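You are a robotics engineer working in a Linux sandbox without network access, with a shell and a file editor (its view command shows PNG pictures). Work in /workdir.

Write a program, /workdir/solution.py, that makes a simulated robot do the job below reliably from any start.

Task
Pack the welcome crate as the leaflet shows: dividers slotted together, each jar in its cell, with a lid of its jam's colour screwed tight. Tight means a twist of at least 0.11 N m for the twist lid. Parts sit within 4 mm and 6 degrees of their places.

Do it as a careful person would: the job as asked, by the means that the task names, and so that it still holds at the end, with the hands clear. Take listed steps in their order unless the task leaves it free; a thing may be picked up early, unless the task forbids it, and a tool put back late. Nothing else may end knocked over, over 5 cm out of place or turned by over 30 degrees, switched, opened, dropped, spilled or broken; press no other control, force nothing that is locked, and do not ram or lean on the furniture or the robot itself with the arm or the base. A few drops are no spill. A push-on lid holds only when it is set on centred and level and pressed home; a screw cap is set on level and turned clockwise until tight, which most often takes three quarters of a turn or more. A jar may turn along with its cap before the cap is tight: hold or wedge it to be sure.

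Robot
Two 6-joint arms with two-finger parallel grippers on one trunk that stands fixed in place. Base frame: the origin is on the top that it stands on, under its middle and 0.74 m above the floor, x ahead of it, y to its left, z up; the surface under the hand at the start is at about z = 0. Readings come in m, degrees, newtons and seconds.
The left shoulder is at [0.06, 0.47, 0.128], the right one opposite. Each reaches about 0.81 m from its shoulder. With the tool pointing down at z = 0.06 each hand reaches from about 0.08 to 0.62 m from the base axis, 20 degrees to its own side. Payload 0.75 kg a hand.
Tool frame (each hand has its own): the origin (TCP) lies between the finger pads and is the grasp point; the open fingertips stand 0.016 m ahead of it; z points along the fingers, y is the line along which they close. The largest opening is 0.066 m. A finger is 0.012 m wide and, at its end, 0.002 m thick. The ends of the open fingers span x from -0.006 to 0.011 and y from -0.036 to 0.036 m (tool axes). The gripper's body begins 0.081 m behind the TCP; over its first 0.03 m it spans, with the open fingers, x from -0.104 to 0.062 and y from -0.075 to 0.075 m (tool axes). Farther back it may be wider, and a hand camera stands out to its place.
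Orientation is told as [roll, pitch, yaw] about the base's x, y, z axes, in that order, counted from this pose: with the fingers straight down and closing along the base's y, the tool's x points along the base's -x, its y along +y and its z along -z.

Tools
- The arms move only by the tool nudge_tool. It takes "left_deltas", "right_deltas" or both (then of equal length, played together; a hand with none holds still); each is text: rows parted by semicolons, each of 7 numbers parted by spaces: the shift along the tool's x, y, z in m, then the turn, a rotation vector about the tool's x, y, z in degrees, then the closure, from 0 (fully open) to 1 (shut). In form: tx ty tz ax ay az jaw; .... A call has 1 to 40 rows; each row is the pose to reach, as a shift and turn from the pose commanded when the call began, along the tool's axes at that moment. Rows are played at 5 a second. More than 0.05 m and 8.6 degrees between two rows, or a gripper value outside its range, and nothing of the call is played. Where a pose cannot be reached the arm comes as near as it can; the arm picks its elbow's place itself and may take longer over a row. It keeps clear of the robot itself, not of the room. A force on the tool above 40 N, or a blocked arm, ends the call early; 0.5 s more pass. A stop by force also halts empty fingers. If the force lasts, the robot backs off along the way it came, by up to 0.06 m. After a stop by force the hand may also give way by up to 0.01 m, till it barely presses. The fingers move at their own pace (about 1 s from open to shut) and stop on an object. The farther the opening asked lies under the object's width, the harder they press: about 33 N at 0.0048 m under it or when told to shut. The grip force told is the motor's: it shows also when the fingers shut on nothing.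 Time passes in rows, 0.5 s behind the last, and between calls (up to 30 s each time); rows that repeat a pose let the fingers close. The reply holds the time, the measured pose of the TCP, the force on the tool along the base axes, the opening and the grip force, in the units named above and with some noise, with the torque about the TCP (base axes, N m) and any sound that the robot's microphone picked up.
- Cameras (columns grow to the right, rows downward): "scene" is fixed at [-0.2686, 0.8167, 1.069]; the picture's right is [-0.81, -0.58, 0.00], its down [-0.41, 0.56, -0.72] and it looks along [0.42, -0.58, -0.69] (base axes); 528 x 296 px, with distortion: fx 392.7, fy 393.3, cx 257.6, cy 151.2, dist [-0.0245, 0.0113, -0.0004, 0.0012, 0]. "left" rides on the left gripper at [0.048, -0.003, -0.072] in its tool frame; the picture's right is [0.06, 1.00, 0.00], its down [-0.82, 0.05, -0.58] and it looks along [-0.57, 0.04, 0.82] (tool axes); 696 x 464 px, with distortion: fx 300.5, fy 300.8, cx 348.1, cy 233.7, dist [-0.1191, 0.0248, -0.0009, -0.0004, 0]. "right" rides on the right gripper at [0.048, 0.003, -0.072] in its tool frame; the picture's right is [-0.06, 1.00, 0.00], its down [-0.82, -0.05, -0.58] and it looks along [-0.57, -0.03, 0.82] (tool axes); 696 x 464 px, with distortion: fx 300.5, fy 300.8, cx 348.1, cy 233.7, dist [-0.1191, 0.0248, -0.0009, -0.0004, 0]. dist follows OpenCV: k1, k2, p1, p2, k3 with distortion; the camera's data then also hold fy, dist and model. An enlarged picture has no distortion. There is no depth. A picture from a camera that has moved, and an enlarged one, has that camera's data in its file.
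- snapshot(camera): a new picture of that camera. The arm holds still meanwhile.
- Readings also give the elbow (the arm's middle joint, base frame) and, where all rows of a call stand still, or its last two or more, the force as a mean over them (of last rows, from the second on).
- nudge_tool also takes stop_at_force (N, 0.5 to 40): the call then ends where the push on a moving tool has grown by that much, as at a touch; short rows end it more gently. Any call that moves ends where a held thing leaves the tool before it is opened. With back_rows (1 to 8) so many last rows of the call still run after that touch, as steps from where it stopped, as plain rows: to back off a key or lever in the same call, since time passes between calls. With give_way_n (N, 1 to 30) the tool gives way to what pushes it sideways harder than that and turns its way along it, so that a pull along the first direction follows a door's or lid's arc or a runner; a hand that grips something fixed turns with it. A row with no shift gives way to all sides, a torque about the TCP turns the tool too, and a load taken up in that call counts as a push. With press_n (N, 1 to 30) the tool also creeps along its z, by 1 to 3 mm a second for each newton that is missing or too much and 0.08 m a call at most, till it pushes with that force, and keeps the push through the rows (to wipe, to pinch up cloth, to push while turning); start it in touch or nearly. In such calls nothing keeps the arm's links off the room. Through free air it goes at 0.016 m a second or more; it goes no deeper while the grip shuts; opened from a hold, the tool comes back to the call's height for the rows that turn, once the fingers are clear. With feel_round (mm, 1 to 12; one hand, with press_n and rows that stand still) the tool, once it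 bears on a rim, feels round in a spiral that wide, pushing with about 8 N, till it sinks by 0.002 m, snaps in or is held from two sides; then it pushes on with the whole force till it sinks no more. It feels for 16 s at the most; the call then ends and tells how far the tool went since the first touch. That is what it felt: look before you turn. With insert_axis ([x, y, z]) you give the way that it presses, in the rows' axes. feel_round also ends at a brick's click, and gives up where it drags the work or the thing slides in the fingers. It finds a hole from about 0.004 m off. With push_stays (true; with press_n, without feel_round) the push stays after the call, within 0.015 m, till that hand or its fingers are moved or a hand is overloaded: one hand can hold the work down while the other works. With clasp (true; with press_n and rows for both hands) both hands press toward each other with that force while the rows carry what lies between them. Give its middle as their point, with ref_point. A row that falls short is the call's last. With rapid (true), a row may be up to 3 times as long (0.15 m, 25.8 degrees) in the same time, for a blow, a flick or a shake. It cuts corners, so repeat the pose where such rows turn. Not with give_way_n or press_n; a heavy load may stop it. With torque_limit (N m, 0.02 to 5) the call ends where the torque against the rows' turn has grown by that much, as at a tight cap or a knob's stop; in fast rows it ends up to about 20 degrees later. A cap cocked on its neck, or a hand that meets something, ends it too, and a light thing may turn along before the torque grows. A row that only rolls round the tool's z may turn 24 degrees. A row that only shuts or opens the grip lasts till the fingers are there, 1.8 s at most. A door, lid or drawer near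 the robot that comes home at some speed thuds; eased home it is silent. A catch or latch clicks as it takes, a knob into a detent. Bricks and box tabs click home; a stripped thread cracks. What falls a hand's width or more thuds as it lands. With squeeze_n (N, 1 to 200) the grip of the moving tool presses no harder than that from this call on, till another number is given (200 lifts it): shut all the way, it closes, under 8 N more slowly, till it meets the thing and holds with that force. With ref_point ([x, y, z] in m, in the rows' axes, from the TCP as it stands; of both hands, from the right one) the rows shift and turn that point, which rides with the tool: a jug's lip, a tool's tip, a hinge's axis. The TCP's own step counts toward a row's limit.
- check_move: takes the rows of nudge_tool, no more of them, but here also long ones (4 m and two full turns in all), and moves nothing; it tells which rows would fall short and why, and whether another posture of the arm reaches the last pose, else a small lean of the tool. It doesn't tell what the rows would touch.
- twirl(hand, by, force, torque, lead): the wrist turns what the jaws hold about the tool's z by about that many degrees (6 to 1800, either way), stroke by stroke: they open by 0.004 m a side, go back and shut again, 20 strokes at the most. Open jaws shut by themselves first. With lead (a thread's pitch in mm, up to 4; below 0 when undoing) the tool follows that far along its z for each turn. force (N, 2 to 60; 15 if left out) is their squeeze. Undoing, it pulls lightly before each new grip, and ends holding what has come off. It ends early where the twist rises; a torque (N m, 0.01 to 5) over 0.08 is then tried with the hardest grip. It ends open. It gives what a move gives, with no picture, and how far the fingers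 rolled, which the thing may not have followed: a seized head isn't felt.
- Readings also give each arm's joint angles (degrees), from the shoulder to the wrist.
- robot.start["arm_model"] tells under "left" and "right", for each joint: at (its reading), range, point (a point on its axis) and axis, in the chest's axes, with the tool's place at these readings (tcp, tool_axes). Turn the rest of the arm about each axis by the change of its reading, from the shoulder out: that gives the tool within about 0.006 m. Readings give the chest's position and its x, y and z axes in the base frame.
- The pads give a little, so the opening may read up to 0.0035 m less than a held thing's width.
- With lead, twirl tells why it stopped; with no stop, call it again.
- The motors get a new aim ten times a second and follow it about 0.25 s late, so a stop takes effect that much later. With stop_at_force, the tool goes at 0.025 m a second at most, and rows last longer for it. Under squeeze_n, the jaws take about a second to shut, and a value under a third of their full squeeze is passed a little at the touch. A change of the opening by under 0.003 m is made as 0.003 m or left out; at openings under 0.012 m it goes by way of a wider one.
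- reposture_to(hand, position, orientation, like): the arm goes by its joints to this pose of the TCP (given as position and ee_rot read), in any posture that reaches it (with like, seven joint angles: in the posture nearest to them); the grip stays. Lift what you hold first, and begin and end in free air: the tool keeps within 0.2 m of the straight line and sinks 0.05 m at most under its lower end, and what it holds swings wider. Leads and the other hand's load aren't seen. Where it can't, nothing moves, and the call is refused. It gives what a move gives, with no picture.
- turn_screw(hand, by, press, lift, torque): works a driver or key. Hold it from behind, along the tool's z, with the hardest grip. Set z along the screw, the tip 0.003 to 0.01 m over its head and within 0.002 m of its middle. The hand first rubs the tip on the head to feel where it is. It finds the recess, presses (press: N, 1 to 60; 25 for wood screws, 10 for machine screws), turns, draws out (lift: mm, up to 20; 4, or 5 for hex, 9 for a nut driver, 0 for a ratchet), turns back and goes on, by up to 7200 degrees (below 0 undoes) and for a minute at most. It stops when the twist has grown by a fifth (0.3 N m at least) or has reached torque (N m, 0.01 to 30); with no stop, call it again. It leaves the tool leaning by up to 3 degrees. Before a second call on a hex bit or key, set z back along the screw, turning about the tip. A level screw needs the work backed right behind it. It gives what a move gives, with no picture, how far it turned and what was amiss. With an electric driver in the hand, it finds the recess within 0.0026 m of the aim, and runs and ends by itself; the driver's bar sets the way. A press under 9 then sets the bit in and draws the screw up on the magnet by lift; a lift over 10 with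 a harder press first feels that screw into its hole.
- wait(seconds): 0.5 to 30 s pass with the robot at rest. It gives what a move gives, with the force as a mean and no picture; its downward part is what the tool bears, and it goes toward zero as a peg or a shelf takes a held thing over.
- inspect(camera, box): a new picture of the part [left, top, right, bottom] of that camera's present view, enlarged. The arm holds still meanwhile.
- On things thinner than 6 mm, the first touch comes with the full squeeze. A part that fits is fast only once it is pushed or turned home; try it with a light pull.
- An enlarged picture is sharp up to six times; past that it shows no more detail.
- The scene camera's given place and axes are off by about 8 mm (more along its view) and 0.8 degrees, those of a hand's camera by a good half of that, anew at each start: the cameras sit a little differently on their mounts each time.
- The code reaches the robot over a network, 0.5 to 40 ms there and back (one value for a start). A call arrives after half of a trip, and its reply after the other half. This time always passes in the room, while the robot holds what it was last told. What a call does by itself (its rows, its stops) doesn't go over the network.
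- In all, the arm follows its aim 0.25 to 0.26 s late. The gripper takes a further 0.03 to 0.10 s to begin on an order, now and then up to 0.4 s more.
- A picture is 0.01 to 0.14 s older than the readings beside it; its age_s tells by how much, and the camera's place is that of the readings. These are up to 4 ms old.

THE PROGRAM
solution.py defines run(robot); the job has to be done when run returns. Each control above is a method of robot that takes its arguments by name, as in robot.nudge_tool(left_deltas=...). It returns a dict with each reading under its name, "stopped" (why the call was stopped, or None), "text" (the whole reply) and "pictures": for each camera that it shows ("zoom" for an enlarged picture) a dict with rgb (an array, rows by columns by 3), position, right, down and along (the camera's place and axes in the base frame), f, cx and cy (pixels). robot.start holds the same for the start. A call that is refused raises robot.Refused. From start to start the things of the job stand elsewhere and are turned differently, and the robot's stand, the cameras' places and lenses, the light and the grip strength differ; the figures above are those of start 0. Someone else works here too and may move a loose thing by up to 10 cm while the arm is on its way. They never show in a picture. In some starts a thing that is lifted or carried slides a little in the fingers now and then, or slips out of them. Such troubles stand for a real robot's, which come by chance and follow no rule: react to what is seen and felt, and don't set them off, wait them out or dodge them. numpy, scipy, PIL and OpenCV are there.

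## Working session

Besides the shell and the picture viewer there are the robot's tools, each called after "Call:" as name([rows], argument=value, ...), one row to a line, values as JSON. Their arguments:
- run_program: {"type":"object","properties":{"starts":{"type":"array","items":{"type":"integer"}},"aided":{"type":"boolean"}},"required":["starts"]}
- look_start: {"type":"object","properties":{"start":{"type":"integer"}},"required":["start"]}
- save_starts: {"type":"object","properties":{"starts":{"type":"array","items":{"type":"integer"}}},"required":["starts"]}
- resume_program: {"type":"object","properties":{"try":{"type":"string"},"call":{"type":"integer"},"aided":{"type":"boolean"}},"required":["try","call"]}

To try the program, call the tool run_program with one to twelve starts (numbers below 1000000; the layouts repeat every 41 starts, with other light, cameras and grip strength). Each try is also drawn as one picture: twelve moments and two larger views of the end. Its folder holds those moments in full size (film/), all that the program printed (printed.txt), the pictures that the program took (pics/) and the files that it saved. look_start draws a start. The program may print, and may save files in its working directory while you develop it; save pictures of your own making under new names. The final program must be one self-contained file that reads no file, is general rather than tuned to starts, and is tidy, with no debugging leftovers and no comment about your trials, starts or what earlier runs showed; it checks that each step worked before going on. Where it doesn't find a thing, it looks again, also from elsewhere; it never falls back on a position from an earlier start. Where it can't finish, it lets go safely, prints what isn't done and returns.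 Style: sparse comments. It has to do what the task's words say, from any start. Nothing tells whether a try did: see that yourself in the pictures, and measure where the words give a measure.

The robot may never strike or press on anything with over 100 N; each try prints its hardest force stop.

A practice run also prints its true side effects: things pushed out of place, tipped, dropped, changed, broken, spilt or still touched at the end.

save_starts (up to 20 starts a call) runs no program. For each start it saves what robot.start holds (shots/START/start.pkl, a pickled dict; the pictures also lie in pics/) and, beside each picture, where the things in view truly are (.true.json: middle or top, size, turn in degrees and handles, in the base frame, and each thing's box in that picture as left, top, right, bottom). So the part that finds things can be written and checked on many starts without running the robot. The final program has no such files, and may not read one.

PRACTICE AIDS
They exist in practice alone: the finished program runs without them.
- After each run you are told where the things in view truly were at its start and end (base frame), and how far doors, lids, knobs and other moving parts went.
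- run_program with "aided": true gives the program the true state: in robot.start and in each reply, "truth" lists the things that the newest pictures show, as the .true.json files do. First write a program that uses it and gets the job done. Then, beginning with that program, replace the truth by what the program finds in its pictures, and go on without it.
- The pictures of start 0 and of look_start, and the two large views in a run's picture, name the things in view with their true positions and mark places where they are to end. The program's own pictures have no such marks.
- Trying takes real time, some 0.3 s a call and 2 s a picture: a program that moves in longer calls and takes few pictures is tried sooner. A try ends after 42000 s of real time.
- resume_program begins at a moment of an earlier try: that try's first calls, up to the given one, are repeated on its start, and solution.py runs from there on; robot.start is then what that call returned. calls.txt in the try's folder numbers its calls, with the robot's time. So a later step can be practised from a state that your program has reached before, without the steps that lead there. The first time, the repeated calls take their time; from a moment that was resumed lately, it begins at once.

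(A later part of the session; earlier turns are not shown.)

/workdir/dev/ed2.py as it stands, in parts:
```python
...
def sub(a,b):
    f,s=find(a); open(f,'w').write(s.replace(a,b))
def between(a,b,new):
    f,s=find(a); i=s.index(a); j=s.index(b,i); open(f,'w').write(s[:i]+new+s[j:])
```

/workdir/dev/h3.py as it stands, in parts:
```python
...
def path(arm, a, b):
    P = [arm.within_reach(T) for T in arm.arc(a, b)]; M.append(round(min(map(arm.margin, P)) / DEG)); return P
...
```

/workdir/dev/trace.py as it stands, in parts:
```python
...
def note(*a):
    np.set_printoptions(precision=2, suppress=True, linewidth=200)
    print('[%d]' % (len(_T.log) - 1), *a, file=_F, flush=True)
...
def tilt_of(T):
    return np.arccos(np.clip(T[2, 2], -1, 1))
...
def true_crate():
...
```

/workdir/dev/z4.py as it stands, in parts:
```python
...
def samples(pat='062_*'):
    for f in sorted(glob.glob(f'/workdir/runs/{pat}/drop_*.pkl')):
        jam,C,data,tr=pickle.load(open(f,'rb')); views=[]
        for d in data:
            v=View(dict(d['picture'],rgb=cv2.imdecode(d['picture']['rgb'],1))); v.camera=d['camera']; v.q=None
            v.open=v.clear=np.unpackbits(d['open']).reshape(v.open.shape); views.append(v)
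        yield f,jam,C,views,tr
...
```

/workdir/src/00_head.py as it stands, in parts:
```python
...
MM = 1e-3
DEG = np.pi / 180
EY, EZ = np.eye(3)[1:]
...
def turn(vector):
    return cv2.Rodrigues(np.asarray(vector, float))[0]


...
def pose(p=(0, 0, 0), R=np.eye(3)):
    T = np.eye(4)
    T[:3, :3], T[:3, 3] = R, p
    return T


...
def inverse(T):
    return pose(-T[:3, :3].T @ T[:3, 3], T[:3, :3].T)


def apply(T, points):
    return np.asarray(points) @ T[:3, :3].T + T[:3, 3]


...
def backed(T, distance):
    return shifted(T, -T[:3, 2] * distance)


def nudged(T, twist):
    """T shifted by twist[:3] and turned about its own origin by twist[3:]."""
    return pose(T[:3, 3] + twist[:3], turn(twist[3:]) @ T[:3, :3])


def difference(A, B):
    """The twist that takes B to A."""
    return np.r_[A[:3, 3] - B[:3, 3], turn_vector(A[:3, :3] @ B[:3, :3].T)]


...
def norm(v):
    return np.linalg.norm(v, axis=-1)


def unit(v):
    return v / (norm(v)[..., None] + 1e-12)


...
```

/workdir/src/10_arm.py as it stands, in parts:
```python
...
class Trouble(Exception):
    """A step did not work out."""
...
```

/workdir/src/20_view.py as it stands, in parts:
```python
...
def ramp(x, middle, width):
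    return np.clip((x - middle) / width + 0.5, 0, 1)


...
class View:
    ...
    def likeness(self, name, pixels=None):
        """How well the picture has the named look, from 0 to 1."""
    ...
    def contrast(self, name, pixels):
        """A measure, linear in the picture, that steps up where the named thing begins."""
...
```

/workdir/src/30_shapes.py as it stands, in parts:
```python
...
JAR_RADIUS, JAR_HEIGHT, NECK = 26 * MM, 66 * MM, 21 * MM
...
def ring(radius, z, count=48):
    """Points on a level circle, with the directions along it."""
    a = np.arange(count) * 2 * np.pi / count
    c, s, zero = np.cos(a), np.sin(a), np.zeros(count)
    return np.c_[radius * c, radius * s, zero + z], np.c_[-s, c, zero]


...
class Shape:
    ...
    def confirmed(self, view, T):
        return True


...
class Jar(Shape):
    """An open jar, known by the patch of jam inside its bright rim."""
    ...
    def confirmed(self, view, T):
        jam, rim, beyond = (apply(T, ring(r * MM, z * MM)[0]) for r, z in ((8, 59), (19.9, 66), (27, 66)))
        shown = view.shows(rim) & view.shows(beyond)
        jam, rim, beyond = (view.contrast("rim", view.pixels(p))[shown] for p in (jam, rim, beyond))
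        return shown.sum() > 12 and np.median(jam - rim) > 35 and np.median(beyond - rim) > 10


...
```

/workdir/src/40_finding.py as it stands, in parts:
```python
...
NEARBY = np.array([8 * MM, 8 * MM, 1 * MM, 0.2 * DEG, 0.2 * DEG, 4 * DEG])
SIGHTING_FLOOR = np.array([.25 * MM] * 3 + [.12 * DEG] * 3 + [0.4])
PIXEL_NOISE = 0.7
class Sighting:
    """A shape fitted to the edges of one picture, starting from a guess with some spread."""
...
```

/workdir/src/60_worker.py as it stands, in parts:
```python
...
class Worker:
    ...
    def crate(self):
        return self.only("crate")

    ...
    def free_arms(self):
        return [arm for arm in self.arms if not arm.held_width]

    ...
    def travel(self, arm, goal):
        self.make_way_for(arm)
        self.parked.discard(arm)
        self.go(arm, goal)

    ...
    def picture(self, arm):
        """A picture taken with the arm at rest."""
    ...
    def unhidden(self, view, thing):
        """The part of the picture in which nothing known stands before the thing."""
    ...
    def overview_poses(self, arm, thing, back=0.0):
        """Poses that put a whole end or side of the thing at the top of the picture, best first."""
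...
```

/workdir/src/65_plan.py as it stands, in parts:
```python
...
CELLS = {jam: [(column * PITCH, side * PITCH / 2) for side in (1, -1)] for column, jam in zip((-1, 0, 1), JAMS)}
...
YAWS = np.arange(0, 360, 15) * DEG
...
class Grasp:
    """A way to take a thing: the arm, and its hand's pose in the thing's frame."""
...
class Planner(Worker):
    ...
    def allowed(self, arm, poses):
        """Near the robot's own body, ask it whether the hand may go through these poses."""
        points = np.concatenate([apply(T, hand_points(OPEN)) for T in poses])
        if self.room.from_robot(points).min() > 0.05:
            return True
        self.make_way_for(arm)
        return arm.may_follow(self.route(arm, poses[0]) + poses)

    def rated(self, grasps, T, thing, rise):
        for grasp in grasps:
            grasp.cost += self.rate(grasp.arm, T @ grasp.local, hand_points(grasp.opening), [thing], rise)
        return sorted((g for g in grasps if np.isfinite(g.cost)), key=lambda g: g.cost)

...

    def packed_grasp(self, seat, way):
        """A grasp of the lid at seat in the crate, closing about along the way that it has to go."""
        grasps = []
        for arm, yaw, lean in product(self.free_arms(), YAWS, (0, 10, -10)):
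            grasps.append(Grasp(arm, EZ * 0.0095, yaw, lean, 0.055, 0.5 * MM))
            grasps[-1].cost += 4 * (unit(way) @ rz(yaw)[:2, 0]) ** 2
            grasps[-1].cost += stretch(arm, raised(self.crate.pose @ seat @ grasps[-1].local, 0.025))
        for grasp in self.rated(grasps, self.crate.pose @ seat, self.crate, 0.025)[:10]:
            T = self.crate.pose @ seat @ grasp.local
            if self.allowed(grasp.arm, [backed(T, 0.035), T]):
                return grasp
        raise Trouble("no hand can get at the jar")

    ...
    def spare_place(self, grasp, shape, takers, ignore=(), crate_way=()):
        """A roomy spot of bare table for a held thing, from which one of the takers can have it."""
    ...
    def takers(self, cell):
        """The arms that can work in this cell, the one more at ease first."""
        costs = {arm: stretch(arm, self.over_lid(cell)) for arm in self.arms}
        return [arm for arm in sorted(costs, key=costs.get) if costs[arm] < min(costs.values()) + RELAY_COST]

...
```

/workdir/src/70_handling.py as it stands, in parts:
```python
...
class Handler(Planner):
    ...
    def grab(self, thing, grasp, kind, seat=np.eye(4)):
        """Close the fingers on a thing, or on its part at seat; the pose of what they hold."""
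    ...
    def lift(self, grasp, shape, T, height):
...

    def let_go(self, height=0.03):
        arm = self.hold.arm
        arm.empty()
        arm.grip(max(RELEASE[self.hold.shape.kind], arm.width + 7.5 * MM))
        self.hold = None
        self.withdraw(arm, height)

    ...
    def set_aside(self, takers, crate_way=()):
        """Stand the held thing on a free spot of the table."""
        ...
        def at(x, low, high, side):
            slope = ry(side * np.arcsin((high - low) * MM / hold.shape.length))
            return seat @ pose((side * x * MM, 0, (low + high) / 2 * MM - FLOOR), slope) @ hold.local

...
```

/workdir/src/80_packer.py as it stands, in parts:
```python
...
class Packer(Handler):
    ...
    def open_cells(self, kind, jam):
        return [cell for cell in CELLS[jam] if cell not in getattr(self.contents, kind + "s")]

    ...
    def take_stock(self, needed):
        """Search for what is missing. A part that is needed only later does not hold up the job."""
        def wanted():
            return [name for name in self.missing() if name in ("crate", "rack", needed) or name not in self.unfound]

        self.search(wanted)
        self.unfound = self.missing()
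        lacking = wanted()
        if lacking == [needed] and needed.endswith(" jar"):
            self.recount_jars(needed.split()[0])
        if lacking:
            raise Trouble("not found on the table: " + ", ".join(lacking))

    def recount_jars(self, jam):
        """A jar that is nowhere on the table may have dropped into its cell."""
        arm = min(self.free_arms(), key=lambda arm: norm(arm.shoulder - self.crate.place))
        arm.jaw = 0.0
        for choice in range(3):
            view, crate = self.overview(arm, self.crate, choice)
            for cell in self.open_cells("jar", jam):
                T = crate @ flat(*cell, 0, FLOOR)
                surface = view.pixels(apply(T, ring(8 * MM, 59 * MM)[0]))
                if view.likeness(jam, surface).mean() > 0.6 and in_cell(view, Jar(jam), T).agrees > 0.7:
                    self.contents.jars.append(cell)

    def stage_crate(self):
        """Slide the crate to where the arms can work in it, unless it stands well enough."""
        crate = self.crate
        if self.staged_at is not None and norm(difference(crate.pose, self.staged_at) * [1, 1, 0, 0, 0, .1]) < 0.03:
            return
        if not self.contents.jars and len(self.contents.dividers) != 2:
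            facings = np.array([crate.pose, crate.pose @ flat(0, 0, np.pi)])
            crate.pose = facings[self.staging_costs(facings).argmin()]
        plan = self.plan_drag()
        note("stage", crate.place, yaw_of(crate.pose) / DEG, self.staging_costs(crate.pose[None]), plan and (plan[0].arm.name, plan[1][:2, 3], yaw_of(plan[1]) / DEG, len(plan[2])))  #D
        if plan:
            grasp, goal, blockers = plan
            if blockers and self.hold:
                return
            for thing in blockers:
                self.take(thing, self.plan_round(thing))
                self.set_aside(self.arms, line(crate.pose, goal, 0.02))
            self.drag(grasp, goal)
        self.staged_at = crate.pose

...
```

```bash
cd /workdir; cat src/55_room.py; sed -n 1,243p src/30_shapes.py
```

```text
# ---------------------------------------------------------------- free space

CELL = 5 * MM
GRID = np.stack([*np.mgrid[-0.2:0.95:CELL, -0.8:0.8:CELL], np.zeros((230, 320))], -1)
LEAFLET_HALF, LEAFLET_HEIGHT, LEAFLET_SLOPE = np.array([0.097, 0.21]), 0.265, 26 * DEG
WELL_SEEN = 0.48, 50 * DEG
POLE_RADIUS, PLATE_RADIUS, BASE_RADIUS = 0.05, 0.1, 0.06


def hand_points(opening):
    """Points that cover the fingers, the camera and the body, in the tool frame."""
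    sections = finger_sections(opening)
    sections = np.concatenate([sections, (sections[:, 1:] + sections[:, :-1]) / 2], 1)
    middles = (sections[:, :, :2] + sections[:, :, 2:]) / 2
    blocks = (((26, -24, -95), (70, 24, -58)), ((-104, -32, -135), (62, 32, -83)),
              ((-30, -75, -125), (30, 75, -81)), ((-45, -45, -230), (45, 45, -135)))
    return np.concatenate([sections.reshape(-1, 3), middles.reshape(-1, 3)] + [
        np.r_[corners(low, high), box_edges(low, high, 25)[0]] * MM for low, high in blocks])


def outside(excess):
    """Signed distance from how far a point lies beyond each pair of faces."""
    return norm(np.maximum(excess, 0)) + np.minimum(excess.max(-1), 0)


def from_cylinder(points, centre, radius, height):
    return outside(np.stack([norm(points[..., :2] - centre[:2]) - radius, points[..., 2] - height], -1))


def from_block(points, T, half, height):
    return outside(np.abs(apply(inverse(T), points)) - np.r_[half, height])


def from_thing(points, thing):
    if thing.kind == "crate":
        gaps = [from_cylinder(points, apply(thing.pose, (*cell, 0)), JAR_RADIUS, FLOOR + JAR_HEIGHT + 4 * MM)
                for cell in thing.shape.jars]
        return np.min(gaps + [from_block(points, thing.pose, CRATE_HALF, CRATE_HEIGHT)], 0)
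    if thing.kind == "rack":
        gaps = [from_block(points, thing.pose @ flat(0, slot * RACK_PITCH), (length / 2, THICK / 2), CRATE_HEIGHT)
                for slot, length in thing.shape.holds.items()]
        return np.min(gaps + [from_block(points, thing.pose, (0.042, 0.057), RACK_TOP)], 0)
    if thing.shape.period:
        return from_block(points, thing.pose, thing.shape.high[:2], thing.shape.high[2])
    if thing.kind == "jar":
        return np.minimum(from_cylinder(points, thing.place, JAR_RADIUS, 0.052),
                          from_cylinder(points, thing.place, LID_RADIUS, JAR_HEIGHT + 3 * MM))
    return from_cylinder(points, thing.place, LID_RADIUS, LID_HEIGHT)


def quarter_seen_from(view, spots):
    return (view.eye[0] > spots[..., 0]) + 2 * (view.eye[1] > spots[..., 1])


class Room:
    """Where the table is bare, and how near points come to what stands on it."""

    def __init__(self, world):
        self.world, self.leaflet = world, None
        self.bare, self.coloured = np.zeros((2, *GRID.shape[:2]), np.float32)
        self.unseen = np.ones((*GRID.shape[:2], 4))

    def take_in(self, view):
        """Jam may glare from one side, so a look counts most for the quarter that it came from."""
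        pixels, above = view.pixels(GRID), view.pixels(GRID + EZ * 0.015)
        shown = (view.at(view.clear, pixels) > 0) & in_range(view, GRID, 0.75, 68 * DEG)
        self.bare = np.maximum(self.bare, view.likeness("table", pixels) * shown)
        for look in (kind(jam).look for kind in (Jar, Lid) for jam in JAMS):
            self.coloured = np.maximum(self.coloured, view.likeness(look, above) * shown)
        shown &= in_range(view, GRID, *WELL_SEEN)
        self.unseen[shown] *= 0.6 - 0.4 * np.eye(4)[quarter_seen_from(view, GRID[shown])]

    def forget(self, place, radius, urgency):
        near = norm(GRID[..., :2] - place[:2]) < radius
        self.bare[near], self.coloured[near], self.unseen[near] = 0, 0, urgency

    def vacate(self, place, radius=0.04):
        self.bare[norm(GRID[..., :2] - place[:2]) < radius] = 1

    def worth_a_look(self):
        """For each spot in reach and each quarter, how much reason there is to search it from there."""
        stretch = np.min([norm(GRID - arm.shoulder * [1, 1, 0]) for arm in self.world.arms], 0)
        free = (stretch < 0.77) & (GRID[..., 0] > 0) & (self.gaps(GRID + EZ * 5 * MM) > 0.012)
        promise = cv2.blur(1 - self.bare, (5, 5)) ** 2 * (0.03 + cv2.blur(self.coloured, (5, 5)))
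        return self.unseen * (free * promise)[..., None]

    def find_leaflet(self):
        """The leaflet stands ahead and faces the robot; its foot is a wide notch in the bare table."""
        ahead = (GRID[..., 0] > 0.35) & (np.abs(GRID[..., 1]) < 0.5)
        x, y = np.mgrid[-52:53, -52:53] * CELL
        best = 0.0
        for yaw in np.arange(-30, 31, 1.5) * DEG:
            local = np.stack([x, y], -1) @ rz(yaw)[:2, :2]
            depth = (np.abs(local) - LEAFLET_HALF).max(-1)
            front = (local[..., 0] < 0.02) * 1.0
            inner, outer = (front * (depth * side > 0) * (depth * side < 0.02) for side in (-1, 1))
            score = ahead * (cv2.filter2D(1 - self.bare, -1, inner / inner.sum(), borderType=cv2.BORDER_CONSTANT)
                             * cv2.filter2D(self.bare, -1, outer / outer.sum(), borderType=cv2.BORDER_CONSTANT))
            if score.max() > best:
                best, T = score.max(), flat(*GRID.reshape(-1, 3)[score.argmax(), :2], yaw)
        self.leaflet_score = best  #D
        self.leaflet = T if best > 0.55 else None

    def from_robot(self, points):
        gaps = [from_cylinder(points, np.zeros(2), POLE_RADIUS, 1.0)]
        for arm in self.world.arms:
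            gaps += [from_cylinder(points, arm.shoulder, PLATE_RADIUS, 0.02),
                     from_cylinder(points, arm.shoulder, BASE_RADIUS, 0.17)]
        return np.min(gaps, 0)

    def from_leaflet(self, points):
        if self.leaflet is None:
            return 0.54 + points[..., 2] / 2 - points[..., 0]
        x, y, z = np.moveaxis(apply(inverse(self.leaflet), points), -1, 0)
        face = z * np.sin(LEAFLET_SLOPE) - (x + LEAFLET_HALF[0]) * np.cos(LEAFLET_SLOPE)
        wedge = outside(np.stack([face, np.abs(y) - LEAFLET_HALF[1], z - LEAFLET_HEIGHT], -1))
        return np.minimum(wedge, LEAFLET_HALF[0] + 0.03 - x) - 8 * MM

    def gaps(self, points, ignore=()):
        """Each point's distance from everything but the table, true up to a hand's breadth."""
        low, high = (pick(points.reshape(-1, 3), 0)[:2] for pick in (np.min, np.max))
        near = [t for t in self.world.things if t not in ignore
                and norm(np.clip(t.place[:2], low, high) - t.place[:2]) < t.shape.size + 0.08]
        return np.min([self.from_robot(points), self.from_leaflet(points)]
                      + [from_thing(points, t) for t in near], 0)


# ---------------------------------------------------------------- shapes

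CRATE_HALF, CRATE_HEIGHT, WALL, FLOOR = np.array([98, 67]) * MM, 46 * MM, 8 * MM, 6 * MM
PITCH = 62 * MM
LONG, SHORT, THICK, DIVIDER_HEIGHT = 179 * MM, 117 * MM, 6 * MM, 38 * MM
RACK_PITCH, RACK_FLOOR, RACK_TOP = 40 * MM, 8 * MM, 19 * MM
JAR_RADIUS, JAR_HEIGHT, NECK = 26 * MM, 66 * MM, 21 * MM
MOUTH, JAM = np.array([18.75, 65.7]) * MM, np.array([19.8, 54]) * MM
LID_RADIUS, LID_HEIGHT = 24.5 * MM, 12 * MM


def ring(radius, z, count=48):
    """Points on a level circle, with the directions along it."""
    a = np.arange(count) * 2 * np.pi / count
    c, s, zero = np.cos(a), np.sin(a), np.zeros(count)
    return np.c_[radius * c, radius * s, zero + z], np.c_[-s, c, zero]


def segment(a, b, step):
    a, b = np.asarray(a, float), np.asarray(b, float)
    count = max(int(norm(b - a) / step), 4)
    t = (np.arange(count)[:, None] + 1) / (count + 1)
    return a + (b - a) * t, np.tile(unit(b - a), (count, 1))


def joined(parts):
    return [np.concatenate(arrays) for arrays in zip(*parts)]


def box_edges(low, high, step):
    c = corners(low, high)
    return joined(segment(c[i], c[i | bit], step) for i in range(8) for bit in (1, 2, 4) if not i & bit)


def silhouette(points, along, hull, eye):
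    """The edge points that bound a convex body as seen from eye, with their outward directions."""
    normal = unit(np.cross(along, points - eye))
    side = normal @ (hull - eye).T
    low, high = side.min(1), side.max(1)
    keep = np.minimum(-low, high) < 0.03 * MM
    return points[keep], along[keep], (normal * np.sign(-low - high)[:, None])[keep]


def cylinder_outline(eye, radius, bottom, top):
    grazing = np.arctan2(eye[1], eye[0]) + np.arccos(min(radius / norm(eye[:2]), 1)) * np.array([1, -1])
    sides = [segment(rz(a) @ [radius, 0, bottom], rz(a) @ [radius, 0, top], 2 * MM) for a in grazing]
    ends = [ring(radius, z, 64) for z in (bottom, top)]
    return silhouette(*joined(sides + ends), joined(ends)[0], eye)


def through_box(eye, points, low, high):
    """Where the lines from eye (at 0) to the points (at 1) enter a box; inf where they miss it."""
    d = points - eye + 1e-12
    a, b = (low - eye) / d, (high - eye) / d
    enter, leave = np.minimum(a, b).max(-1), np.maximum(a, b).min(-1)
    return np.where(enter < leave, enter, np.inf)


def level_with(eye, points, z):
    return eye + (points - eye) * ((z - eye[2]) / (points[:, 2] - eye[2]))[:, None]


class Shape:
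    """How a kind of thing looks.

    Its outline has `look` (or `filling`) inward and `ground` outward of it (mm); `edge` names the
    contrast across it. It is searched for on the plane z = `level`, in steps of `grain`, and has to
    score `least`; the share `agreement` of its outline has to lie on edges of the picture. It looks
    the same again after a turn by `period`, or any turn if that is 0.
    """
    filling, agreement = None, 0.65

    @property
    def look(self):
        return f"{self.colour} lid" if self.kind == "lid" else self.colour

    def sharp_outline(self, eye):
        return self.outline(eye)

    def confirmed(self, view, T):
        return True


class Lid(Shape):
    kind, ground, level, size, grain, period = "lid", "table", 8 * MM, 45 * MM, 1 * MM, 0
    inward, outward, least, agreement = (2, 5, 10, 16), (3, 5, 7), 0.7, 0.6
    low, high = np.array([[-20, -20, 0], [20, 20, 12]]) * MM

    def __init__(self, colour):
        self.colour = self.edge = colour
        self.edges = joined(ring(r * MM, z * MM) for r, z in ((24.55, 0.3), (24.3, 11.2), (23.4, 12)))

    def outline(self, eye):
        return silhouette(*self.edges, self.edges[0], eye)


class PackedLid(Lid):
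    def __init__(self, colour):
        super().__init__(colour)
        self.edge = self.look


class Jar(Shape):
    """An open jar, known by the patch of jam inside its bright rim."""
    kind, ground, level, size, grain, period = "jar", "glass", 62 * MM, 35 * MM, 1 * MM, 0
    inward, outward, least, edge = (1.5, 4, 8), (1, 2), 0.4, "rim"
    low, high = np.array([[-22, -22, 0], [22, 22, 66]]) * MM

    def __init__(self, colour):
        self.colour = colour

    def arc(self, eye, circle, within):
        points, along = ring(*circle, 64)
        keep = norm(level_with(eye, points, within[1])[:, :2]) < within[0]
        return points[keep], along[keep], np.cross(along, EZ)[keep]

    def outline(self, eye):
        return joined([self.arc(eye, MOUTH, JAM), self.arc(eye, JAM, MOUTH)])

    def sharp_outline(self, eye):
        """Seen steeply, the jam's far edge blurs into the glass of the neck."""
        slanting = norm(eye[:2]) > 0.6 * (eye[2] - JAR_HEIGHT)
        return self.outline(eye) if slanting else self.arc(eye, MOUTH, JAM + [1 * MM, 0])

    def confirmed(self, view, T):
        jam, rim, beyond = (apply(T, ring(r * MM, z * MM)[0]) for r, z in ((8, 59), (19.9, 66), (27, 66)))
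        shown = view.shows(rim) & view.shows(beyond)
        jam, rim, beyond = (view.contrast("rim", view.pixels(p))[shown] for p in (jam, rim, beyond))
        return shown.sum() > 12 and np.median(jam - rim) > 35 and np.median(beyond - rim) > 10


class TippedJar(Shape):
    """A jar on its side with the mouth toward +x, known by its jam and the bare neck."""
    kind, ground, level, size, grain, period = "tipped jar", "table", 26 * MM, 60 * MM, 1.5 * MM, 2 * np.pi
    inward, outward, least, filling, agreement = (1.5, 4), (2.5, 5), 0.6, "not table", 0.5
    low, high = np.array([[-33, -26, 0], [33, 26, 52]]) * MM
    upright = pose((-JAR_HEIGHT / 2, 0, JAR_RADIUS), ry(np.pi / 2))

    def __init__(self, colour):
        self.colour = self.edge = colour

    def outline(self, eye):
        eye = apply(inverse(self.upright), eye)
        body, neck = np.array([[23.8, 4.5, 47], [21.3, 55, 65.5]]) * MM
        parts = []
        for own, other in ((body, neck), (neck, body)):
            points, along, out = cylinder_outline(eye, *own)
            rays = np.array([level_with(eye, points + out * 2 * MM, z) for z in np.linspace(*other[1:], 12)])
            free = norm(rays[..., :2]).min(0) > other[0]
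            keep = free & (np.abs(points[:, 2] - 51 * MM) > 4.5 * MM)
            parts.append([v[keep] @ self.upright[:3, :3].T for v in (points, along, out)])
        points, along, out = joined(parts)
        return points + self.upright[:3, 3], along, out

    def confirmed(self, view, T):
        """Seen along its axis, it cannot be told from a standing jar."""
        def look(name, radius, heights, above):
            points = apply(T @ self.upright, np.concatenate([ring(radius, z * MM)[0] for z in heights]))
            points = points[(points[:, 2] > above) & view.shows(points)]
            return view.likeness(name, view.pixels(points)).mean() if len(points) > 12 else 0

        x, y, z = apply(inverse(T), view.eye)
        return (abs(x) < max(abs(y), z / 3) and look("glass", NECK, (62, 65), JAR_RADIUS + NECK / 2) > 0.5
                and look(self.colour, 18 * MM, (10, 20, 30, 40), 0) > 0.25)


class Crate(Shape):
    """The crate, with the places in it that have their divider, jar and lid."""
    kind, ground, level, size, grain, period = "crate", "not wood", 30 * MM, 170 * MM, 3 * MM, np.pi
    inward, outward, colour, edge = (4, 9, 18), (5, 10, 15), "wood", "wood"
    low, high = np.r_[-CRATE_HALF, 0], np.r_[CRATE_HALF, CRATE_HEIGHT]

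    def __init__(self):
        self.edges = box_edges(self.low, self.high, 4 * MM)
        self.dividers, self.jars, self.lids = [], [], []

    @property
    def least(self):
        return 0.45 - 0.01 * len(self.jars + self.lids)

    def outline(self, eye):
        return silhouette(*self.edges, corners(self.low, self.high), eye)


class Divider(Shape):
    kind, colour, edge, size, period = "divider", "brown", "brown", LONG, np.pi

    def __init__(self, length):
        self.length = length
        self.low = np.array([-length / 2, -THICK / 2, 0])
        self.high = np.array([length / 2, THICK / 2, DIVIDER_HEIGHT])

    def outline(self, eye):
        return silhouette(*box_edges(self.low, self.high, 1.2 * MM), corners(self.low, self.high), eye)


class DividerTop(Divider):
    """A divider in the crate, of which only the top face stands out."""
    edge = "ruddy"

    def outline(self, eye):
        points, along = segment(self.high * [-0.85, 0, 1], self.high * [0.85, 0, 1], 2 * MM)
        return joined((points + side * 2.8 * MM, along, np.tile(side, (len(points), 1))) for side in (EY, -EY))


class Rack(Shape):
    """The stand with the dividers that are still in it; the long one is at +y."""
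    kind, ground, level, size, grain, period = "rack", "not brown", 40 * MM, 150 * MM, 2 * MM, 2 * np.pi
    inward, outward, least, colour, edge = (2, 4), (4, 7), 0.5, "brown", "brown"
    low, high = np.array([[-60, -45, 0], [60, 45, 46]]) * MM

    def __init__(self, holds):
        self.holds = holds

    def boxes(self):
        return [(np.array([-length / 2, slot * RACK_PITCH - THICK / 2, RACK_TOP]),
                 np.array([length / 2, slot * RACK_PITCH + THICK / 2, RACK_FLOOR + DIVIDER_HEIGHT]))
                for slot, length in self.holds.items()]

    def outline(self, eye):
        points, along, out = joined(silhouette(*box_edges(*box, 3 * MM), corners(*box), eye)
                                    for box in self.boxes())
        keep = points[:, 2] > RACK_TOP + 2 * MM
        for box in self.boxes():
            keep &= np.isinf(through_box(eye, points + out * 2 * MM, *box))
        return points[keep], along[keep], out[keep]


class Fingers(Shape):
    """The ends of the open fingers, in the tool frame."""
    kind, edge, period = "fingers", "dark", 2 * np.pi

    def outline(self, eye):
        parts = []
        for finger in finger_sections(OPEN):
            tip, above = finger[:2]
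            for a, b in ((tip[0], tip[2]), (tip[3], above[3]), (tip[0], above[0])):
                points, along = segment(a, b, 1 * MM)
                normal = unit(np.cross(along, points - eye))
                parts.append((points, along, normal * np.sign(normal @ (a - finger[:2].mean((0, 1))))[:, None]))
        return joined(parts)
```

```bash
cd /workdir; cat dev/z4.py dev/trace.py dev/build.py dev/ed2.py; cat src/00_head.py; ls runs | tail -20
```

```text
from lib import *
def samples(pat='062_*'):
    for f in sorted(glob.glob(f'/workdir/runs/{pat}/drop_*.pkl')):
        jam,C,data,tr=pickle.load(open(f,'rb')); views=[]
        for d in data:
            v=View(dict(d['picture'],rgb=cv2.imdecode(d['picture']['rgb'],1))); v.camera=d['camera']; v.q=None
            v.open=v.clear=np.unpackbits(d['open']).reshape(v.open.shape); views.append(v)
        yield f,jam,C,views,tr
if __name__=='__main__':
    ims=[]
    for f,jam,C,views,tr in samples():
        t=min((t for t in tr if jam in t['name']),key=lambda t:norm(np.array(t['centre'][:2])-C[:2,3]))
        print(f[14:],len(views),{k:v for k,v in t.items() if k not in('name','box')})
        row=[crop(v.rgb,v.pixels(np.array(t['centre'])),60,1.4) for v in views][:9]
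        ims+=row+[row[0]*0]*(9-len(row))
    mont(ims,9,'/workdir/view/m.png')
import pickle, time, traceback
_inner = run
class _Traced:
    def __init__(s, robot):
        s._r = robot; s.Refused = robot.Refused; s.start = robot.start; s.log = [('start', {}, s._strip(robot.start))]
    def _strip(s, r):
        r = dict(r); r['pictures'] = {c: {k: v for k, v in p.items() if k != 'rgb'} for c, p in r.get('pictures', {}).items()}
        return r
    def __getattr__(s, name):
        def f(**k):
            try: r = getattr(s._r, name)(**k)
            except s.Refused as e:
                s.log.append((name, k, {'refused': str(e)})); raise
            s.log.append((name, k, s._strip(r))); return r
        return f
_T = None; _F = None
def note(*a):
    np.set_printoptions(precision=2, suppress=True, linewidth=200)
    print('[%d]' % (len(_T.log) - 1), *a, file=_F, flush=True)
def truth(name=''):
    for _, _, r in _T.log[::-1]:
        if r.get('truth') is not None: return [t for t in r['truth'] if name in t['name']]
    return []
def tilt_of(T):
    return np.arccos(np.clip(T[2, 2], -1, 1))
def true_hold(w, view):
    h = w.hold; P = view.hand @ inverse(h.local); c = apply(P, EZ * h.shape.high[2] / 2)
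    T = sorted(truth(h.shape.kind), key=lambda t: norm(t['centre'] - c))
    if not T: return ''
    return 'TRUE %s tilt %s' % (np.round(view.hand[:3, :3].T @ (T[0]['centre'] - c) * 1e3, 1), T[0]['tilt'])
def true_cell(w, cell):
    c = apply(w.crate.pose, (*cell, 0)); T = [t for t in truth() if norm((t['centre'] - c)[:2]) < .02 and t['centre'][2] > .03]
    j = [t for t in T if 'jar' in t['name']]; l = [t for t in T if 'lid' in t['name']]
    if not (j and l): return ''
    return 'TRUE lid %s t%s jar y%.0f rel %.0f' % (np.round(np.subtract(l[0]['centre'], j[0]['centre']) * 1e3), l[0]['tilt'], j[0]['yaw'], (j[0]['yaw'] - l[0]['yaw']) % 360)
def true_crate():
    c = truth('crate')
    if not c: return ''
    c = c[0]; C = flat(*c['centre'][:2], c['yaw'] * DEG); o = 'TRUE'
    for t in truth():
        if t is not c and norm(np.subtract(t['centre'], c['centre'])[:2]) < .1:
            p = apply(inverse(C), t['centre']) * 1e3; d = 'divider' in t['name']
            o += ' %s(%.0f,%.0f,%.0f%s%s)' % (t['name'][-3:], *p, ' y%.0f' % (wrap((t['yaw'] - c['yaw']) * DEG, np.pi / 2) / DEG) if d else '', ' t%s' % t['tilt'] if t['tilt'] else '')
    return o
import io, base64, zlib
class _P(pickle.Pickler):
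    def persistent_id(s, o):
        if isinstance(o, Link): return 'link'
        if isinstance(o, type) and globals().get(o.__name__) is o: return o.__name__
def checkpoint(w):
    f = io.BytesIO(); _P(f, 2).dump(w); open('ck%d.ck' % (len(_T.log) - 1), 'wb').write(zlib.compress(f.getvalue()))
def restore(robot):
    link = Link(robot); u = pickle.Unpickler(io.BytesIO(zlib.decompress(base64.b64decode(_CK))))
    u.persistent_load = lambda k: link if k == 'link' else globals()[k]
    return u.load()
def run(robot):
    global _T, _F
    _T = _Traced(robot); _F = open('notes.txt', 'w')
    try: _inner(_T)
    except Exception:
        note(traceback.format_exc()); raise
    finally:
        pickle.dump(_T.log, open('log.pkl', 'wb')); _F.close()
import sys,glob,base64
def text(): return ''.join(open(f).read() for f in sorted(glob.glob('/workdir/src/*.py')))
if __name__=='__main__':
    t=text()
    if len(sys.argv)==1: t=''.join(l for l in t.splitlines(True) if not l.rstrip().endswith('#D'))
    open('/workdir/solution.py','w').write(t+''.join('\n\n'+(open('/workdir/dev/'+f).read() if f.endswith('.py') else '_CK=%r\n'%base64.b64encode(open(f,'rb').read())) for f in sys.argv[1:]))
import glob
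def find(a):
    hits=[f for f in glob.glob('/workdir/src/*.py') if a in open(f).read()]
    assert len(hits)==1 and open(hits[0]).read().count(a)==1,(a,hits)
    return hits[0],open(hits[0]).read()
def sub(a,b):
    f,s=find(a); open(f,'w').write(s.replace(a,b))
def between(a,b,new):
    f,s=find(a); i=s.index(a); j=s.index(b,i); open(f,'w').write(s[:i]+new+s[j:])
"""Pack the welcome crate: dividers, jars by colour, then lids screwed tight.

The hand cameras calibrate the arms on the things they see, and every grasp and
insertion is aimed from a fresh picture and checked afterwards.
"""
from contextlib import suppress
from copy import copy
from itertools import permutations, product

import cv2
import numpy as np
from scipy.spatial.transform import Rotation

MM = 1e-3
DEG = np.pi / 180
EY, EZ = np.eye(3)[1:]


# ---------------------------------------------------------------- geometry

def turn(vector):
    return cv2.Rodrigues(np.asarray(vector, float))[0]


def turn_vector(R):
    axis = np.array([R[2, 1] - R[1, 2], R[0, 2] - R[2, 0], R[1, 0] - R[0, 1]]) / 2
    sine, cosine = norm(axis), (np.trace(R) - 1) / 2
    if cosine < -0.9:
        return Rotation.from_matrix(R).as_rotvec()
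    return axis * (np.arctan2(sine, cosine) / sine if sine > 1e-12 else 1)


def rx(a):
    c, s = np.cos(a), np.sin(a)
    return np.array([[1, 0, 0], [0, c, -s], [0, s, c]])


def ry(a):
    c, s = np.cos(a), np.sin(a)
    return np.array([[c, 0, s], [0, 1, 0], [-s, 0, c]])


def rz(a):
    c, s = np.cos(a), np.sin(a)
    return np.array([[c, -s, 0], [s, c, 0], [0, 0, 1]])


def pose(p=(0, 0, 0), R=np.eye(3)):
    T = np.eye(4)
    T[:3, :3], T[:3, 3] = R, p
    return T


def flat(x, y, yaw=0.0, z=0.0):
    return pose((x, y, z), rz(yaw))


def inverse(T):
    return pose(-T[:3, :3].T @ T[:3, 3], T[:3, :3].T)


def apply(T, points):
    return np.asarray(points) @ T[:3, :3].T + T[:3, 3]


def shifted(T, step):
    return pose(T[:3, 3] + step, T[:3, :3])


def raised(T, height):
    return shifted(T, EZ * height)


def backed(T, distance):
    return shifted(T, -T[:3, 2] * distance)


def nudged(T, twist):
    """T shifted by twist[:3] and turned about its own origin by twist[3:]."""
    return pose(T[:3, 3] + twist[:3], turn(twist[3:]) @ T[:3, :3])


def difference(A, B):
    """The twist that takes B to A."""
    return np.r_[A[:3, 3] - B[:3, 3], turn_vector(A[:3, :3] @ B[:3, :3].T)]


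def wrap(angle, period=2 * np.pi):
    return (angle + period / 2) % period - period / 2


def yaw_of(T):
    return np.arctan2(T[1, 0] - T[0, 1], T[0, 0] + T[1, 1])


def norm(v):
    return np.linalg.norm(v, axis=-1)


def unit(v):
    return v / (norm(v)[..., None] + 1e-12)


def apart(A, B):
    return norm(A[:2, 3] - B[:2, 3])


def corners(low, high):
    return np.array(list(product(*zip(low, high))), float)
059_start221
060_start221
061_start223
061_start224
061_start225
061_start226
061_start227
061_start228
061_start229
061_start230
061_start231
061_start232
061_start233
061_start234
062_start213
062_start219
062_start221
062_start46
062_start554
062_start559
```

```bash
cd /workdir; cp -r src bak/src_pre_crate; cat >> src/40_finding.py <<'EOF'


def jar_likeness(views, jam, middles, tilts):
    """How well the pictures show a jar at each of these poses: a light rim, with jam below it."""
    rings = np.concatenate([ring(r * MM, z * MM, 12)[0] for r, z in ((20, 31), (10, 24), (27, 33), (19, 9))])
    points = middles[:, None] + rings @ Rotation.from_rotvec(-tilts).as_matrix()
    total, count = 0, 12
    for view in views:
        pixels = view.pixels(points)
        shown = (view.at(view.clear, pixels) > 0).reshape(-1, 4, 12).all(1)
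        rim, inside, beyond, _ = np.split(view.contrast("rim", pixels), 4, 1)
        signs = ramp(inside - rim, 30, 60), ramp(beyond - rim, 15, 30), view.likeness(jam, pixels[:, 36:])
        total, count = total + (signs * shown).sum(-1), count + shown.sum(-1)
    return (total / count).prod(0)


def likeliest_jar(views, jam, middle):
    """The score and the pose of the best match for a jar that stands or lies aslant near middle."""
    random = np.random.default_rng(0)
    best, spread = np.r_[middle, 0, 0, 0][None], np.array([7 * MM, 7 * MM, 8 * MM, 0.7, 0.7, 0])
    for count in [4000] + [600] * 8:
        tries = np.r_[best, np.resize(best, (count, 6)) + random.normal(size=(count, 6)) * spread]
        scores = jar_likeness(views, jam, tries[:, :3], tries[:, 3:])
        best, spread = tries[np.argsort(-scores)[:20]], np.minimum(spread * 0.7, 0.15)
    return scores.max(), pose(best[0, :3], turn(best[0, 3:])) @ pose(-EZ * JAR_HEIGHT / 2)


def fallen_jar(views, jam, middles):
    """The pose of a jar that has dropped in at one of these places; None if the pictures show none."""
    T = max((likeliest_jar(views, jam, middle) for middle in middles), key=lambda found: found[0])[1]
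    jar = Jar(jam)
    for _ in range(2):
        fits = [(view, Sighting(view, jar, T, ASLANT, 4 * MM)) for view in views
                if 0.5 < unit(apply(inverse(T), view.eye) - EZ * JAR_HEIGHT)[2] < 0.9]
        steps = [difference(s.pose, T) for view, s in fits if s.agrees > 0.7 and jar.confirmed(view, s.pose)]
        if not steps:
            return None
        T = nudged(T, np.mean(steps, 0))
    return T
EOF
python - <<'EOF'
import sys; sys.path.insert(0,'dev')
from ed2 import *
sub("SIGHTING_FLOOR = np.array","ASLANT = np.array([6 * MM] * 3 + [12 * DEG] * 3)\nSIGHTING_FLOOR = np.array")
EOF
cat dev/lib.py | head -40
cat > dev/z7.py <<'EOF'
from z4 import *
import time
for f,jam,C,views,tr in samples():
    t=min((t for t in tr if jam in t['name']),key=lambda t:norm(np.array(t['centre'][:2])-C[:2,3]))
    c=[x for x in tr if x['name'].endswith('crate')][0]; tc=np.array(t['centre'])-np.r_[c['centre'][:2],0]+C[:3,3]
    mids=[apply(C,(*c,.05)) for c in sum(CELLS.values(),[])]
    t0=time.time(); T=fallen_jar(views,jam,mids); dt=time.time()-t0
    far=[m for m in mids if norm((m-tc)[:2])>.03]
    F=fallen_jar(views,jam,far)
    print(f[14:], None if T is None else ((apply(T,EZ*.033)-tc)*1e3,'%.0f'%(np.arccos(T[2,2])/DEG)),t['tilt'],'%.1fs'%dt,'false:',None if F is None else (apply(F,EZ*.033)-tc)*1e3)
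EOF
cd dev; python z7.py
```

```text
import sys,glob,pickle,json
sys.path.insert(0,'/workdir/dev')
for _f in sorted(glob.glob('/workdir/src/*.py')): exec(compile(open(_f).read(),_f,'exec'))
from mont import mont
np.set_printoptions(precision=2,suppress=True,linewidth=170)
class FakeLink:
    def __init__(s,start): s.start=s.last=start
def start(s): return pickle.load(open(f'/workdir/shots/{s}/start.pkl','rb'))
import os
def load(run):
    run=run if os.path.isdir(run) else '/workdir/runs/'+run
    log=pickle.load(open(run+'/log.pkl','rb')); files=sorted(glob.glob(run+'/pics/*.png'),key=lambda f:(int(os.path.basename(f).split('_')[0]),f))
    for c,p in log[0][2]['pictures'].items(): p['rgb']=cv2.imread(run+f'/pics/000_{c}.png')[...,::-1].copy()
    rest=[f for f in files if not os.path.basename(f).startswith('000_')]; k=0
    for n,a,r in log[1:]:
        for c,p in r.get('pictures',{}).items():
            p['file']=rest[k]; k+=1
    return log
def pic(p):
    if 'rgb' not in p: p=dict(p,rgb=cv2.imread(p['file'])[...,::-1].copy())
    return p
def shots(log):
    """yields (index, camera, picture, readings, truth)"""
    last=log[0][2]
    for i,(n,a,r) in enumerate(log):
        if 'left_position' in r: last=r
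        if i and r.get('pictures'): yield i,a.get('camera'),list(r['pictures'].values())[0],last,r.get('truth')
def overlay(im,v,s,col=(255,0,0)):
    P=s.shape.outline(apply(inverse(s.pose),v.eye))[0]
    for q in v.pixels(apply(s.pose,P)): cv2.circle(im,tuple(np.round(q).astype(int)),0,col,-1)
    return im
import zlib,io
def restore(ck,link):
    u=pickle.Unpickler(io.BytesIO(zlib.decompress(open(ck,'rb').read()))); u.persistent_load=lambda k: link if k=='link' else globals()[k]
    w=u.load()
    for a in w.arms:
        if len(a.calibration)<len(CALIBRATION_SPREAD): a.calibration=np.r_[a.calibration,np.zeros(len(CALIBRATION_SPREAD)-len(a.calibration))]; w.world.slopes={}
    return w
def crop(im,c,r,k):
    c=np.round(c).astype(int); p=cv2.copyMakeBorder(im,r,r,r,r,0)[max(c[1],0):c[1]+2*r,max(c[0],0):c[0]+2*r]
062_start213/drop_damson.pkl (array([ 0.78,  0.76, -1.49]), '48') 49 2.6s false: None
062_start213/drop_marmalade.pkl (array([-2.03,  0.39,  4.3 ]), '52') 53 2.6s false: None
062_start219/drop_damson.pkl (array([ 0.99,  1.02, -2.44]), '50') 52 2.5s false: None
062_start219/drop_marmalade.pkl (array([-0.35, -0.29, -4.06]), '52') 54 2.6s false: None
062_start221/drop_damson.pkl (array([-0.46,  0.2 ,  1.59]), '0') 0 2.7s false: [20.63  0.6   5.46]
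062_start221/drop_gooseberry.pkl (array([-0.64,  1.86, -0.85]), '42') 44 2.7s false: None
062_start46/drop_damson.pkl (array([-0.4 ,  0.84, -1.33]), '51') 52 2.4s false: None
062_start46/drop_gooseberry.pkl (array([1.17, 0.01, 3.93]), '50') 51 2.4s false: None
062_start554/drop_damson.pkl (array([-1.12,  1.62, -3.08]), '56') 58 1.8s false: None
```

```bash
cd /workdir; python - <<'EOF'
import sys; sys.path.insert(0,'dev')
from ed2 import *
sub("Sighting(view, jar, T, ASLANT, 4 * MM)) for view","Sighting(view, jar, T, ASLANT, 4 * MM, clear=view.clear)) for view")
between("    def recount_jars(self, jam):","    def stage_crate",'''    def search_crate(self, jam):
        """A jar that is nowhere on the table may have dropped into the crate; if so, take it out."""
        if self.hold:
            self.set_aside(self.arms)
        views = []
        for arm in self.arms:
            arm.jaw = 0.0
            for T in self.overview_poses(arm, self.crate, 0.08):
                self.travel(arm, T)
                views.append(self.picture(arm))
                views[-1].clear = self.unhidden(views[-1], self.crate)
        cells = [cell for cell in sum(CELLS.values(), []) if cell not in self.contents.jars]
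        T = fallen_jar(views, jam, [apply(self.crate.pose, (*cell, 0.05)) for cell in cells])
        note("in crate", len(views), T is not None and (apply(inverse(self.crate.pose) @ T, EZ * 0.033) * 1e3, tilt_of(T) / DEG), true_crate())  #D
        if T is not None:
            self.take_out(Jar(jam), inverse(self.crate.pose) @ T)
            self.set_aside(self.takers(self.open_cells("jar", jam)[0]))

''')
sub('''        lacking = wanted()
        if lacking == [needed] and needed.endswith(" jar"):
            self.recount_jars(needed.split()[0])
        if lacking:
            raise Trouble("not found on the table: " + ", ".join(lacking))
''','''        if wanted() == [needed] and needed.endswith(" jar"):
            self.search_crate(needed.split()[0])
        if wanted():
            raise Trouble("not found: " + ", ".join(wanted()))
''')
sub('''    def let_go(self, height=0.03):''','''    def take_out(self, jar, seat):
        grasp = self.fallen_grasp(jar, self.crate.pose @ seat)
        self.lift(grasp, jar, self.grab(self.crate, grasp, "jar", seat), 0.06)

    def let_go(self, height=0.03):''')
sub('''    def packed_grasp(self, seat, way):''','''    def fallen_grasp(self, jar, T):
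        """A grasp of the neck of a jar that lies aslant in the crate, from as near above as can be."""
        grasps = [Grasp(arm, EZ * 0.0605, yaw, lean, 0.062)
                  for arm, yaw, lean in product(self.free_arms(), YAWS, range(-30, 31, 10))]
        for grasp in grasps:
            grasp.cost += 40 * (1 + (T @ grasp.local)[2, 2])
            grasp.relay = True
        for grasp in self.rated(grasps, T, None, 0.06)[:20]:
            if (self.spare_place(grasp, jar, self.arms)[0] is not None
                    and self.allowed(grasp.arm, [backed(T @ grasp.local, 0.06), T @ grasp.local])):
                return grasp
        raise Trouble("no hand can get at the jar in the crate")

    def packed_grasp(self, seat, way):''')
EOF
cat src/10_arm.py | sed -n 95,311p; cat dev/resume.py
```

```text
        error[1:3] += calibration[SAG] * [0.55 * upper + 0.45 * fore - 0.7, fore - 0.9]
        return error

    def footing(self, calibration):
        """The move from where the base is said to be to where it is."""
        foot, R = self.shoulder * [1, 1, 0], turn([*calibration[TILT], 0])
        return pose(foot - R @ foot + calibration[BASE], R)

    def hand_at(self, q, calibration=None):
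        c = self.calibration if calibration is None else calibration
        return self.footing(c) @ self.forward(q + self.joint_error(q, c))

    def camera_on_hand(self, calibration=None):
        return nudged(self.mount, (self.calibration if calibration is None else calibration)[MOUNT])

    def camera_at(self, q, calibration=None):
        return self.hand_at(q, calibration) @ self.camera_on_hand(calibration)

    def camera_slope(self, q):
        """How the camera's pose at q follows each entry of the calibration."""
        camera = self.camera_at(q)
        return np.array([difference(self.camera_at(q, self.calibration + d), camera) / 1e-6
                         for d in np.eye(len(self.calibration)) * 1e-6]).T

    def joints_for(self, T):
        q = self.backward(inverse(self.footing(self.calibration)) @ T)
        return q - self.joint_error(q, self.calibration)

    def margin(self, T):
        """The least angle that any joint has left at T; negative when out of reach."""
        q = self.joints_for(T)
        return min((q - JOINT_LOW).min(), (JOINT_HIGH - q).min())

    def slack(self, wrists):
        return STRETCH - norm(wrists - self.shoulder)

    def within_reach(self, T, spare=2 * MM):
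        """T, drawn toward the shoulder as far as it takes to reach it."""
        inward = -rz(self.heading(T[:3, 3]))[:, 0]
        for step in np.arange(0, 0.25, 0.003):
            if self.slack(backed(T, HAND)[:3, 3] + inward * step) > spare:
                return shifted(T, inward * step)
        return T

    def rising(self, T, height):
        return [self.within_reach(P) for P in line(T, raised(T, max(height, 0)), 0.02)]

    def heading(self, point):
        return np.arctan2(point[1] - self.shoulder[1], point[0] - self.shoulder[0])

    def value(self, key):
        return self.link.last[f"{self.name}_{key}"]

    def reading(self):
        R = Rotation.from_euler("xyz", self.value("ee_rot"), degrees=True).as_matrix()
        return pose(self.value("position"), R @ DOWN)

    @property
    def q(self):
        return self.backward(self.reading())

    @property
    def hand(self):
        return self.hand_at(self.q)

    @property
    def width(self):
        return self.value("grip_width")

    def yield_under(self, q, force):
        """How far the joints' aims must lead for the hand to push with this force."""
        return self.jacobian(q)[:3].T @ force / STIFFNESS

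    def aim_for(self, q, step, force=None):
        """The aim that brings the joints to q against friction, after the given step."""
        reach = norm((self.forward(q)[:3, 3] - self.shoulder)[:2])
        rising = np.array([-.15, .15, -.15, -.25, -.25, -.2]) * DEG
        falling = np.array([.17, .3 + 4.8 * reach, .8, .25, .25, .25]) * DEG
        aim = q - (rising + falling) / 2 + (falling - rising) / 2 * np.tanh(step / STILL / 2)
        force = EZ * self.load + (0 if force is None else force)
        return aim + self.yield_under(q, force) if force.any() else aim

    def resync(self):
        """Go by the joints to about the present pose, which makes the commanded pose known."""
        q = self.joints_for(self.within_reach(self.hand, 0.025))
        aim = self.forward(self.aim_for(q, q - self.q))
        like = np.insert(self.backward(aim) / DEG * [self.side, 1, 1, self.side, 1, self.side], 2, 0)
        angles = Rotation.from_matrix(aim[:3, :3] @ DOWN).as_euler("xyz", degrees=True)
        self.link.call("reposture_to", hand=self.name, position=aim[:3, 3].tolist(),
                       orientation=angles.tolist(), like=like.tolist())
        self.aim, self.adrift = aim, False

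    def rows(self, poses, unwound=False):
        rows, before = [], np.zeros(3)
        for step in (inverse(self.aim) @ T for T in poses):
            vector = turn_vector(step[:3, :3])
            before = vector - 2 * np.pi * unit(vector) * (unwound and norm(vector - before) > np.pi)
            rows.append(" ".join(f"{x:.6f}" for x in (*step[:3, 3], *before / DEG, self.jaw)))
        return {f"{self.name}_deltas": ";".join(rows)}

    def may_follow(self, poses):
        """Whether the robot would let the hand go this way."""
        poses = [self.forward(self.joints_for(T)) for T in poses[::-1 - len(poses) // 40][::-1]]
        return "would fall short" not in self.link.call("check_move", **self.rows(poses, unwound=True))["text"]

    def play(self, aims, **options):
        """Send the joints through these aims, a row for each. False if that was cut short."""
        poses, before = [], self.backward(self.aim)
        for aim in aims:
            step = difference(self.forward(aim), self.forward(before))
            count = int(max(norm(step[:3]) / 0.044, norm(step[3:]) / (7.8 * DEG))) + 1
            poses += [self.forward(before + (aim - before) * k / count) for k in range(1, count + 1)]
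            before = aim
        for first in range(0, len(poses), 40):
            part = poses[first:first + 40]
            reply = self.link.call("nudge_tool", **self.rows(part), **options)
            cut_short = bool(reply["stopped"]) or "hand out of reach" in reply["text"]
            if cut_short:  #D
                note("CUT", [l for l in reply["text"].split("\n") if "stopped" in l or "of reach" in l], self.hand[:3, 3] * 1e3)  #D
            self.aim = self.forward(self.aim_for(self.q, np.zeros(6))) if cut_short else part[-1]
            self.adrift |= cut_short
            if self.width < self.held_width * 0.6:
                self.empty()
                raise Slipped("it slipped out of the fingers")
            if cut_short:
                return False
        return True

    def follow(self, poses, force=None, **options):
        aims, before = [], self.q
        for T in poses:
            q = self.joints_for(T)
            aims.append(self.aim_for(q, q - before, force))
            before = q
        return self.play(aims, **options)

    def press(self, poses, force):
        """Follow the poses while bearing down with this force, turning clockwise if at all."""
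        aims = []
        for q in map(self.joints_for, poses):
            step = np.linalg.solve(self.jacobian(q), [0, 0, -2 * MM, 0, 0, -DEG])
            aims.append(self.aim_for(q, step, -EZ * force))
        return self.play(aims)

    def twist(self):
        """The clockwise torque of the wrist, from its reading and from how far it trails."""
        lag = self.backward(self.aim)[5] - self.q[5]
        return (self.value("ft_torque")[2] + lag * STIFFNESS[5]) / 2

    def arc(self, start, goal):
        """Poses from start to goal, swinging round the shoulder."""
        def polar(T):
            heading = self.heading(T[:3, 3])
            yaw, swing = yaw_and_swing(T[:3, :3])
            roll = self.joints_for(T)[5]
            return np.r_[heading, norm((T[:3, 3] - self.shoulder)[:2]), T[2, 3],
                         wrap(yaw - heading + roll) - roll, swing]
        a, b = polar(start), polar(goal)
        d = np.abs(b - a)
        count = int(max(np.hypot(d[0] * max(a[1], b[1]), norm(d[1:3])) / 0.03,
                        (abs(b[0] + b[3] - a[0] - a[3]) + norm(d[4:])) / (7 * DEG),
                        d[3] / (10 * DEG))) + 1
        poses = []
        for t in np.arange(1, count + 3) / (count + 2):
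            v = a + (b - a) * (0.6 * t + 0.2 * (1 - np.cos(np.pi * t)))
            place = self.shoulder * [1, 1, 0] + rz(v[0]) @ [v[1], 0, v[2]]
            poses.append(pose(place, rz(v[0] + v[3]) @ turn(v[4:]) @ DOWN))
        return poses

    def sweep(self, start, goal):
        """Poses from start to goal on which all joints turn evenly."""
        a, b = self.joints_for(start), self.joints_for(goal)
        return [self.hand_at(q) for q in np.linspace(a, b, int(abs(b - a).sum() / (10 * DEG)) + 2)[1:]]

    def settle(self, goal, across=0.6 * MM, upright=1.0 * MM):
        """Correct until the hand is at goal, less strictly as it goes on; a joint left short gets more lead."""
        target, lead, before = self.joints_for(goal), np.zeros(6), np.zeros(6)
        for leeway in np.r_[1, 1, np.linspace(1, 2.8, 10)]:
            error, step = difference(goal, self.hand) / leeway, target - self.q
            if norm(error[:2]) < across and abs(error[2]) < upright and norm(error[3:]) < 0.5 * DEG:
                break
            lead, before = np.where(step * before > 0, np.clip(lead + step, -DEG, DEG), 0), step
            if not self.play([self.aim_for(target, step) + lead] * 2):
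                break
        note("  settled %.1f" % leeway, difference(self.hand, goal)[:3] * 1e3, "elbow %.0f" % (self.q[2] / DEG))  #D

    def grip(self, opening, **options):
        """Open or shut the fingers, the hand resting where it is."""
        self.jaw = float(np.clip(1 - opening / OPEN, 0, 1))
        self.play([self.aim_for(self.q, np.zeros(6))] * 5, **options)
        for _ in range(4):
            before = self.width
            self.link.call("wait", seconds=0.5)
            if abs(self.width - before) < 0.3 * MM:
                break


class Link:
    """The robot, with its latest readings kept."""

    def __init__(self, robot):
        self.robot, self.start, self.last = robot, robot.start, robot.start

    def call(self, name, **arguments):
        try:
            reply = getattr(self.robot, name)(**arguments)
        except self.robot.Refused as refusal:
            raise Trouble(f"{name} was refused: {refusal}") from None
        if "left_position" in reply:
            self.last = reply
        return reply


def camera_pose(picture):
    axes = np.array([picture["right"], picture["down"], picture["along"]], float).T
    u, _, v = np.linalg.svd(axes)
    return pose(picture["position"], u @ v)
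def run(robot):
    packer = restore(robot)
    packer.pack(); packer.finish(); print(packer.steps())
```

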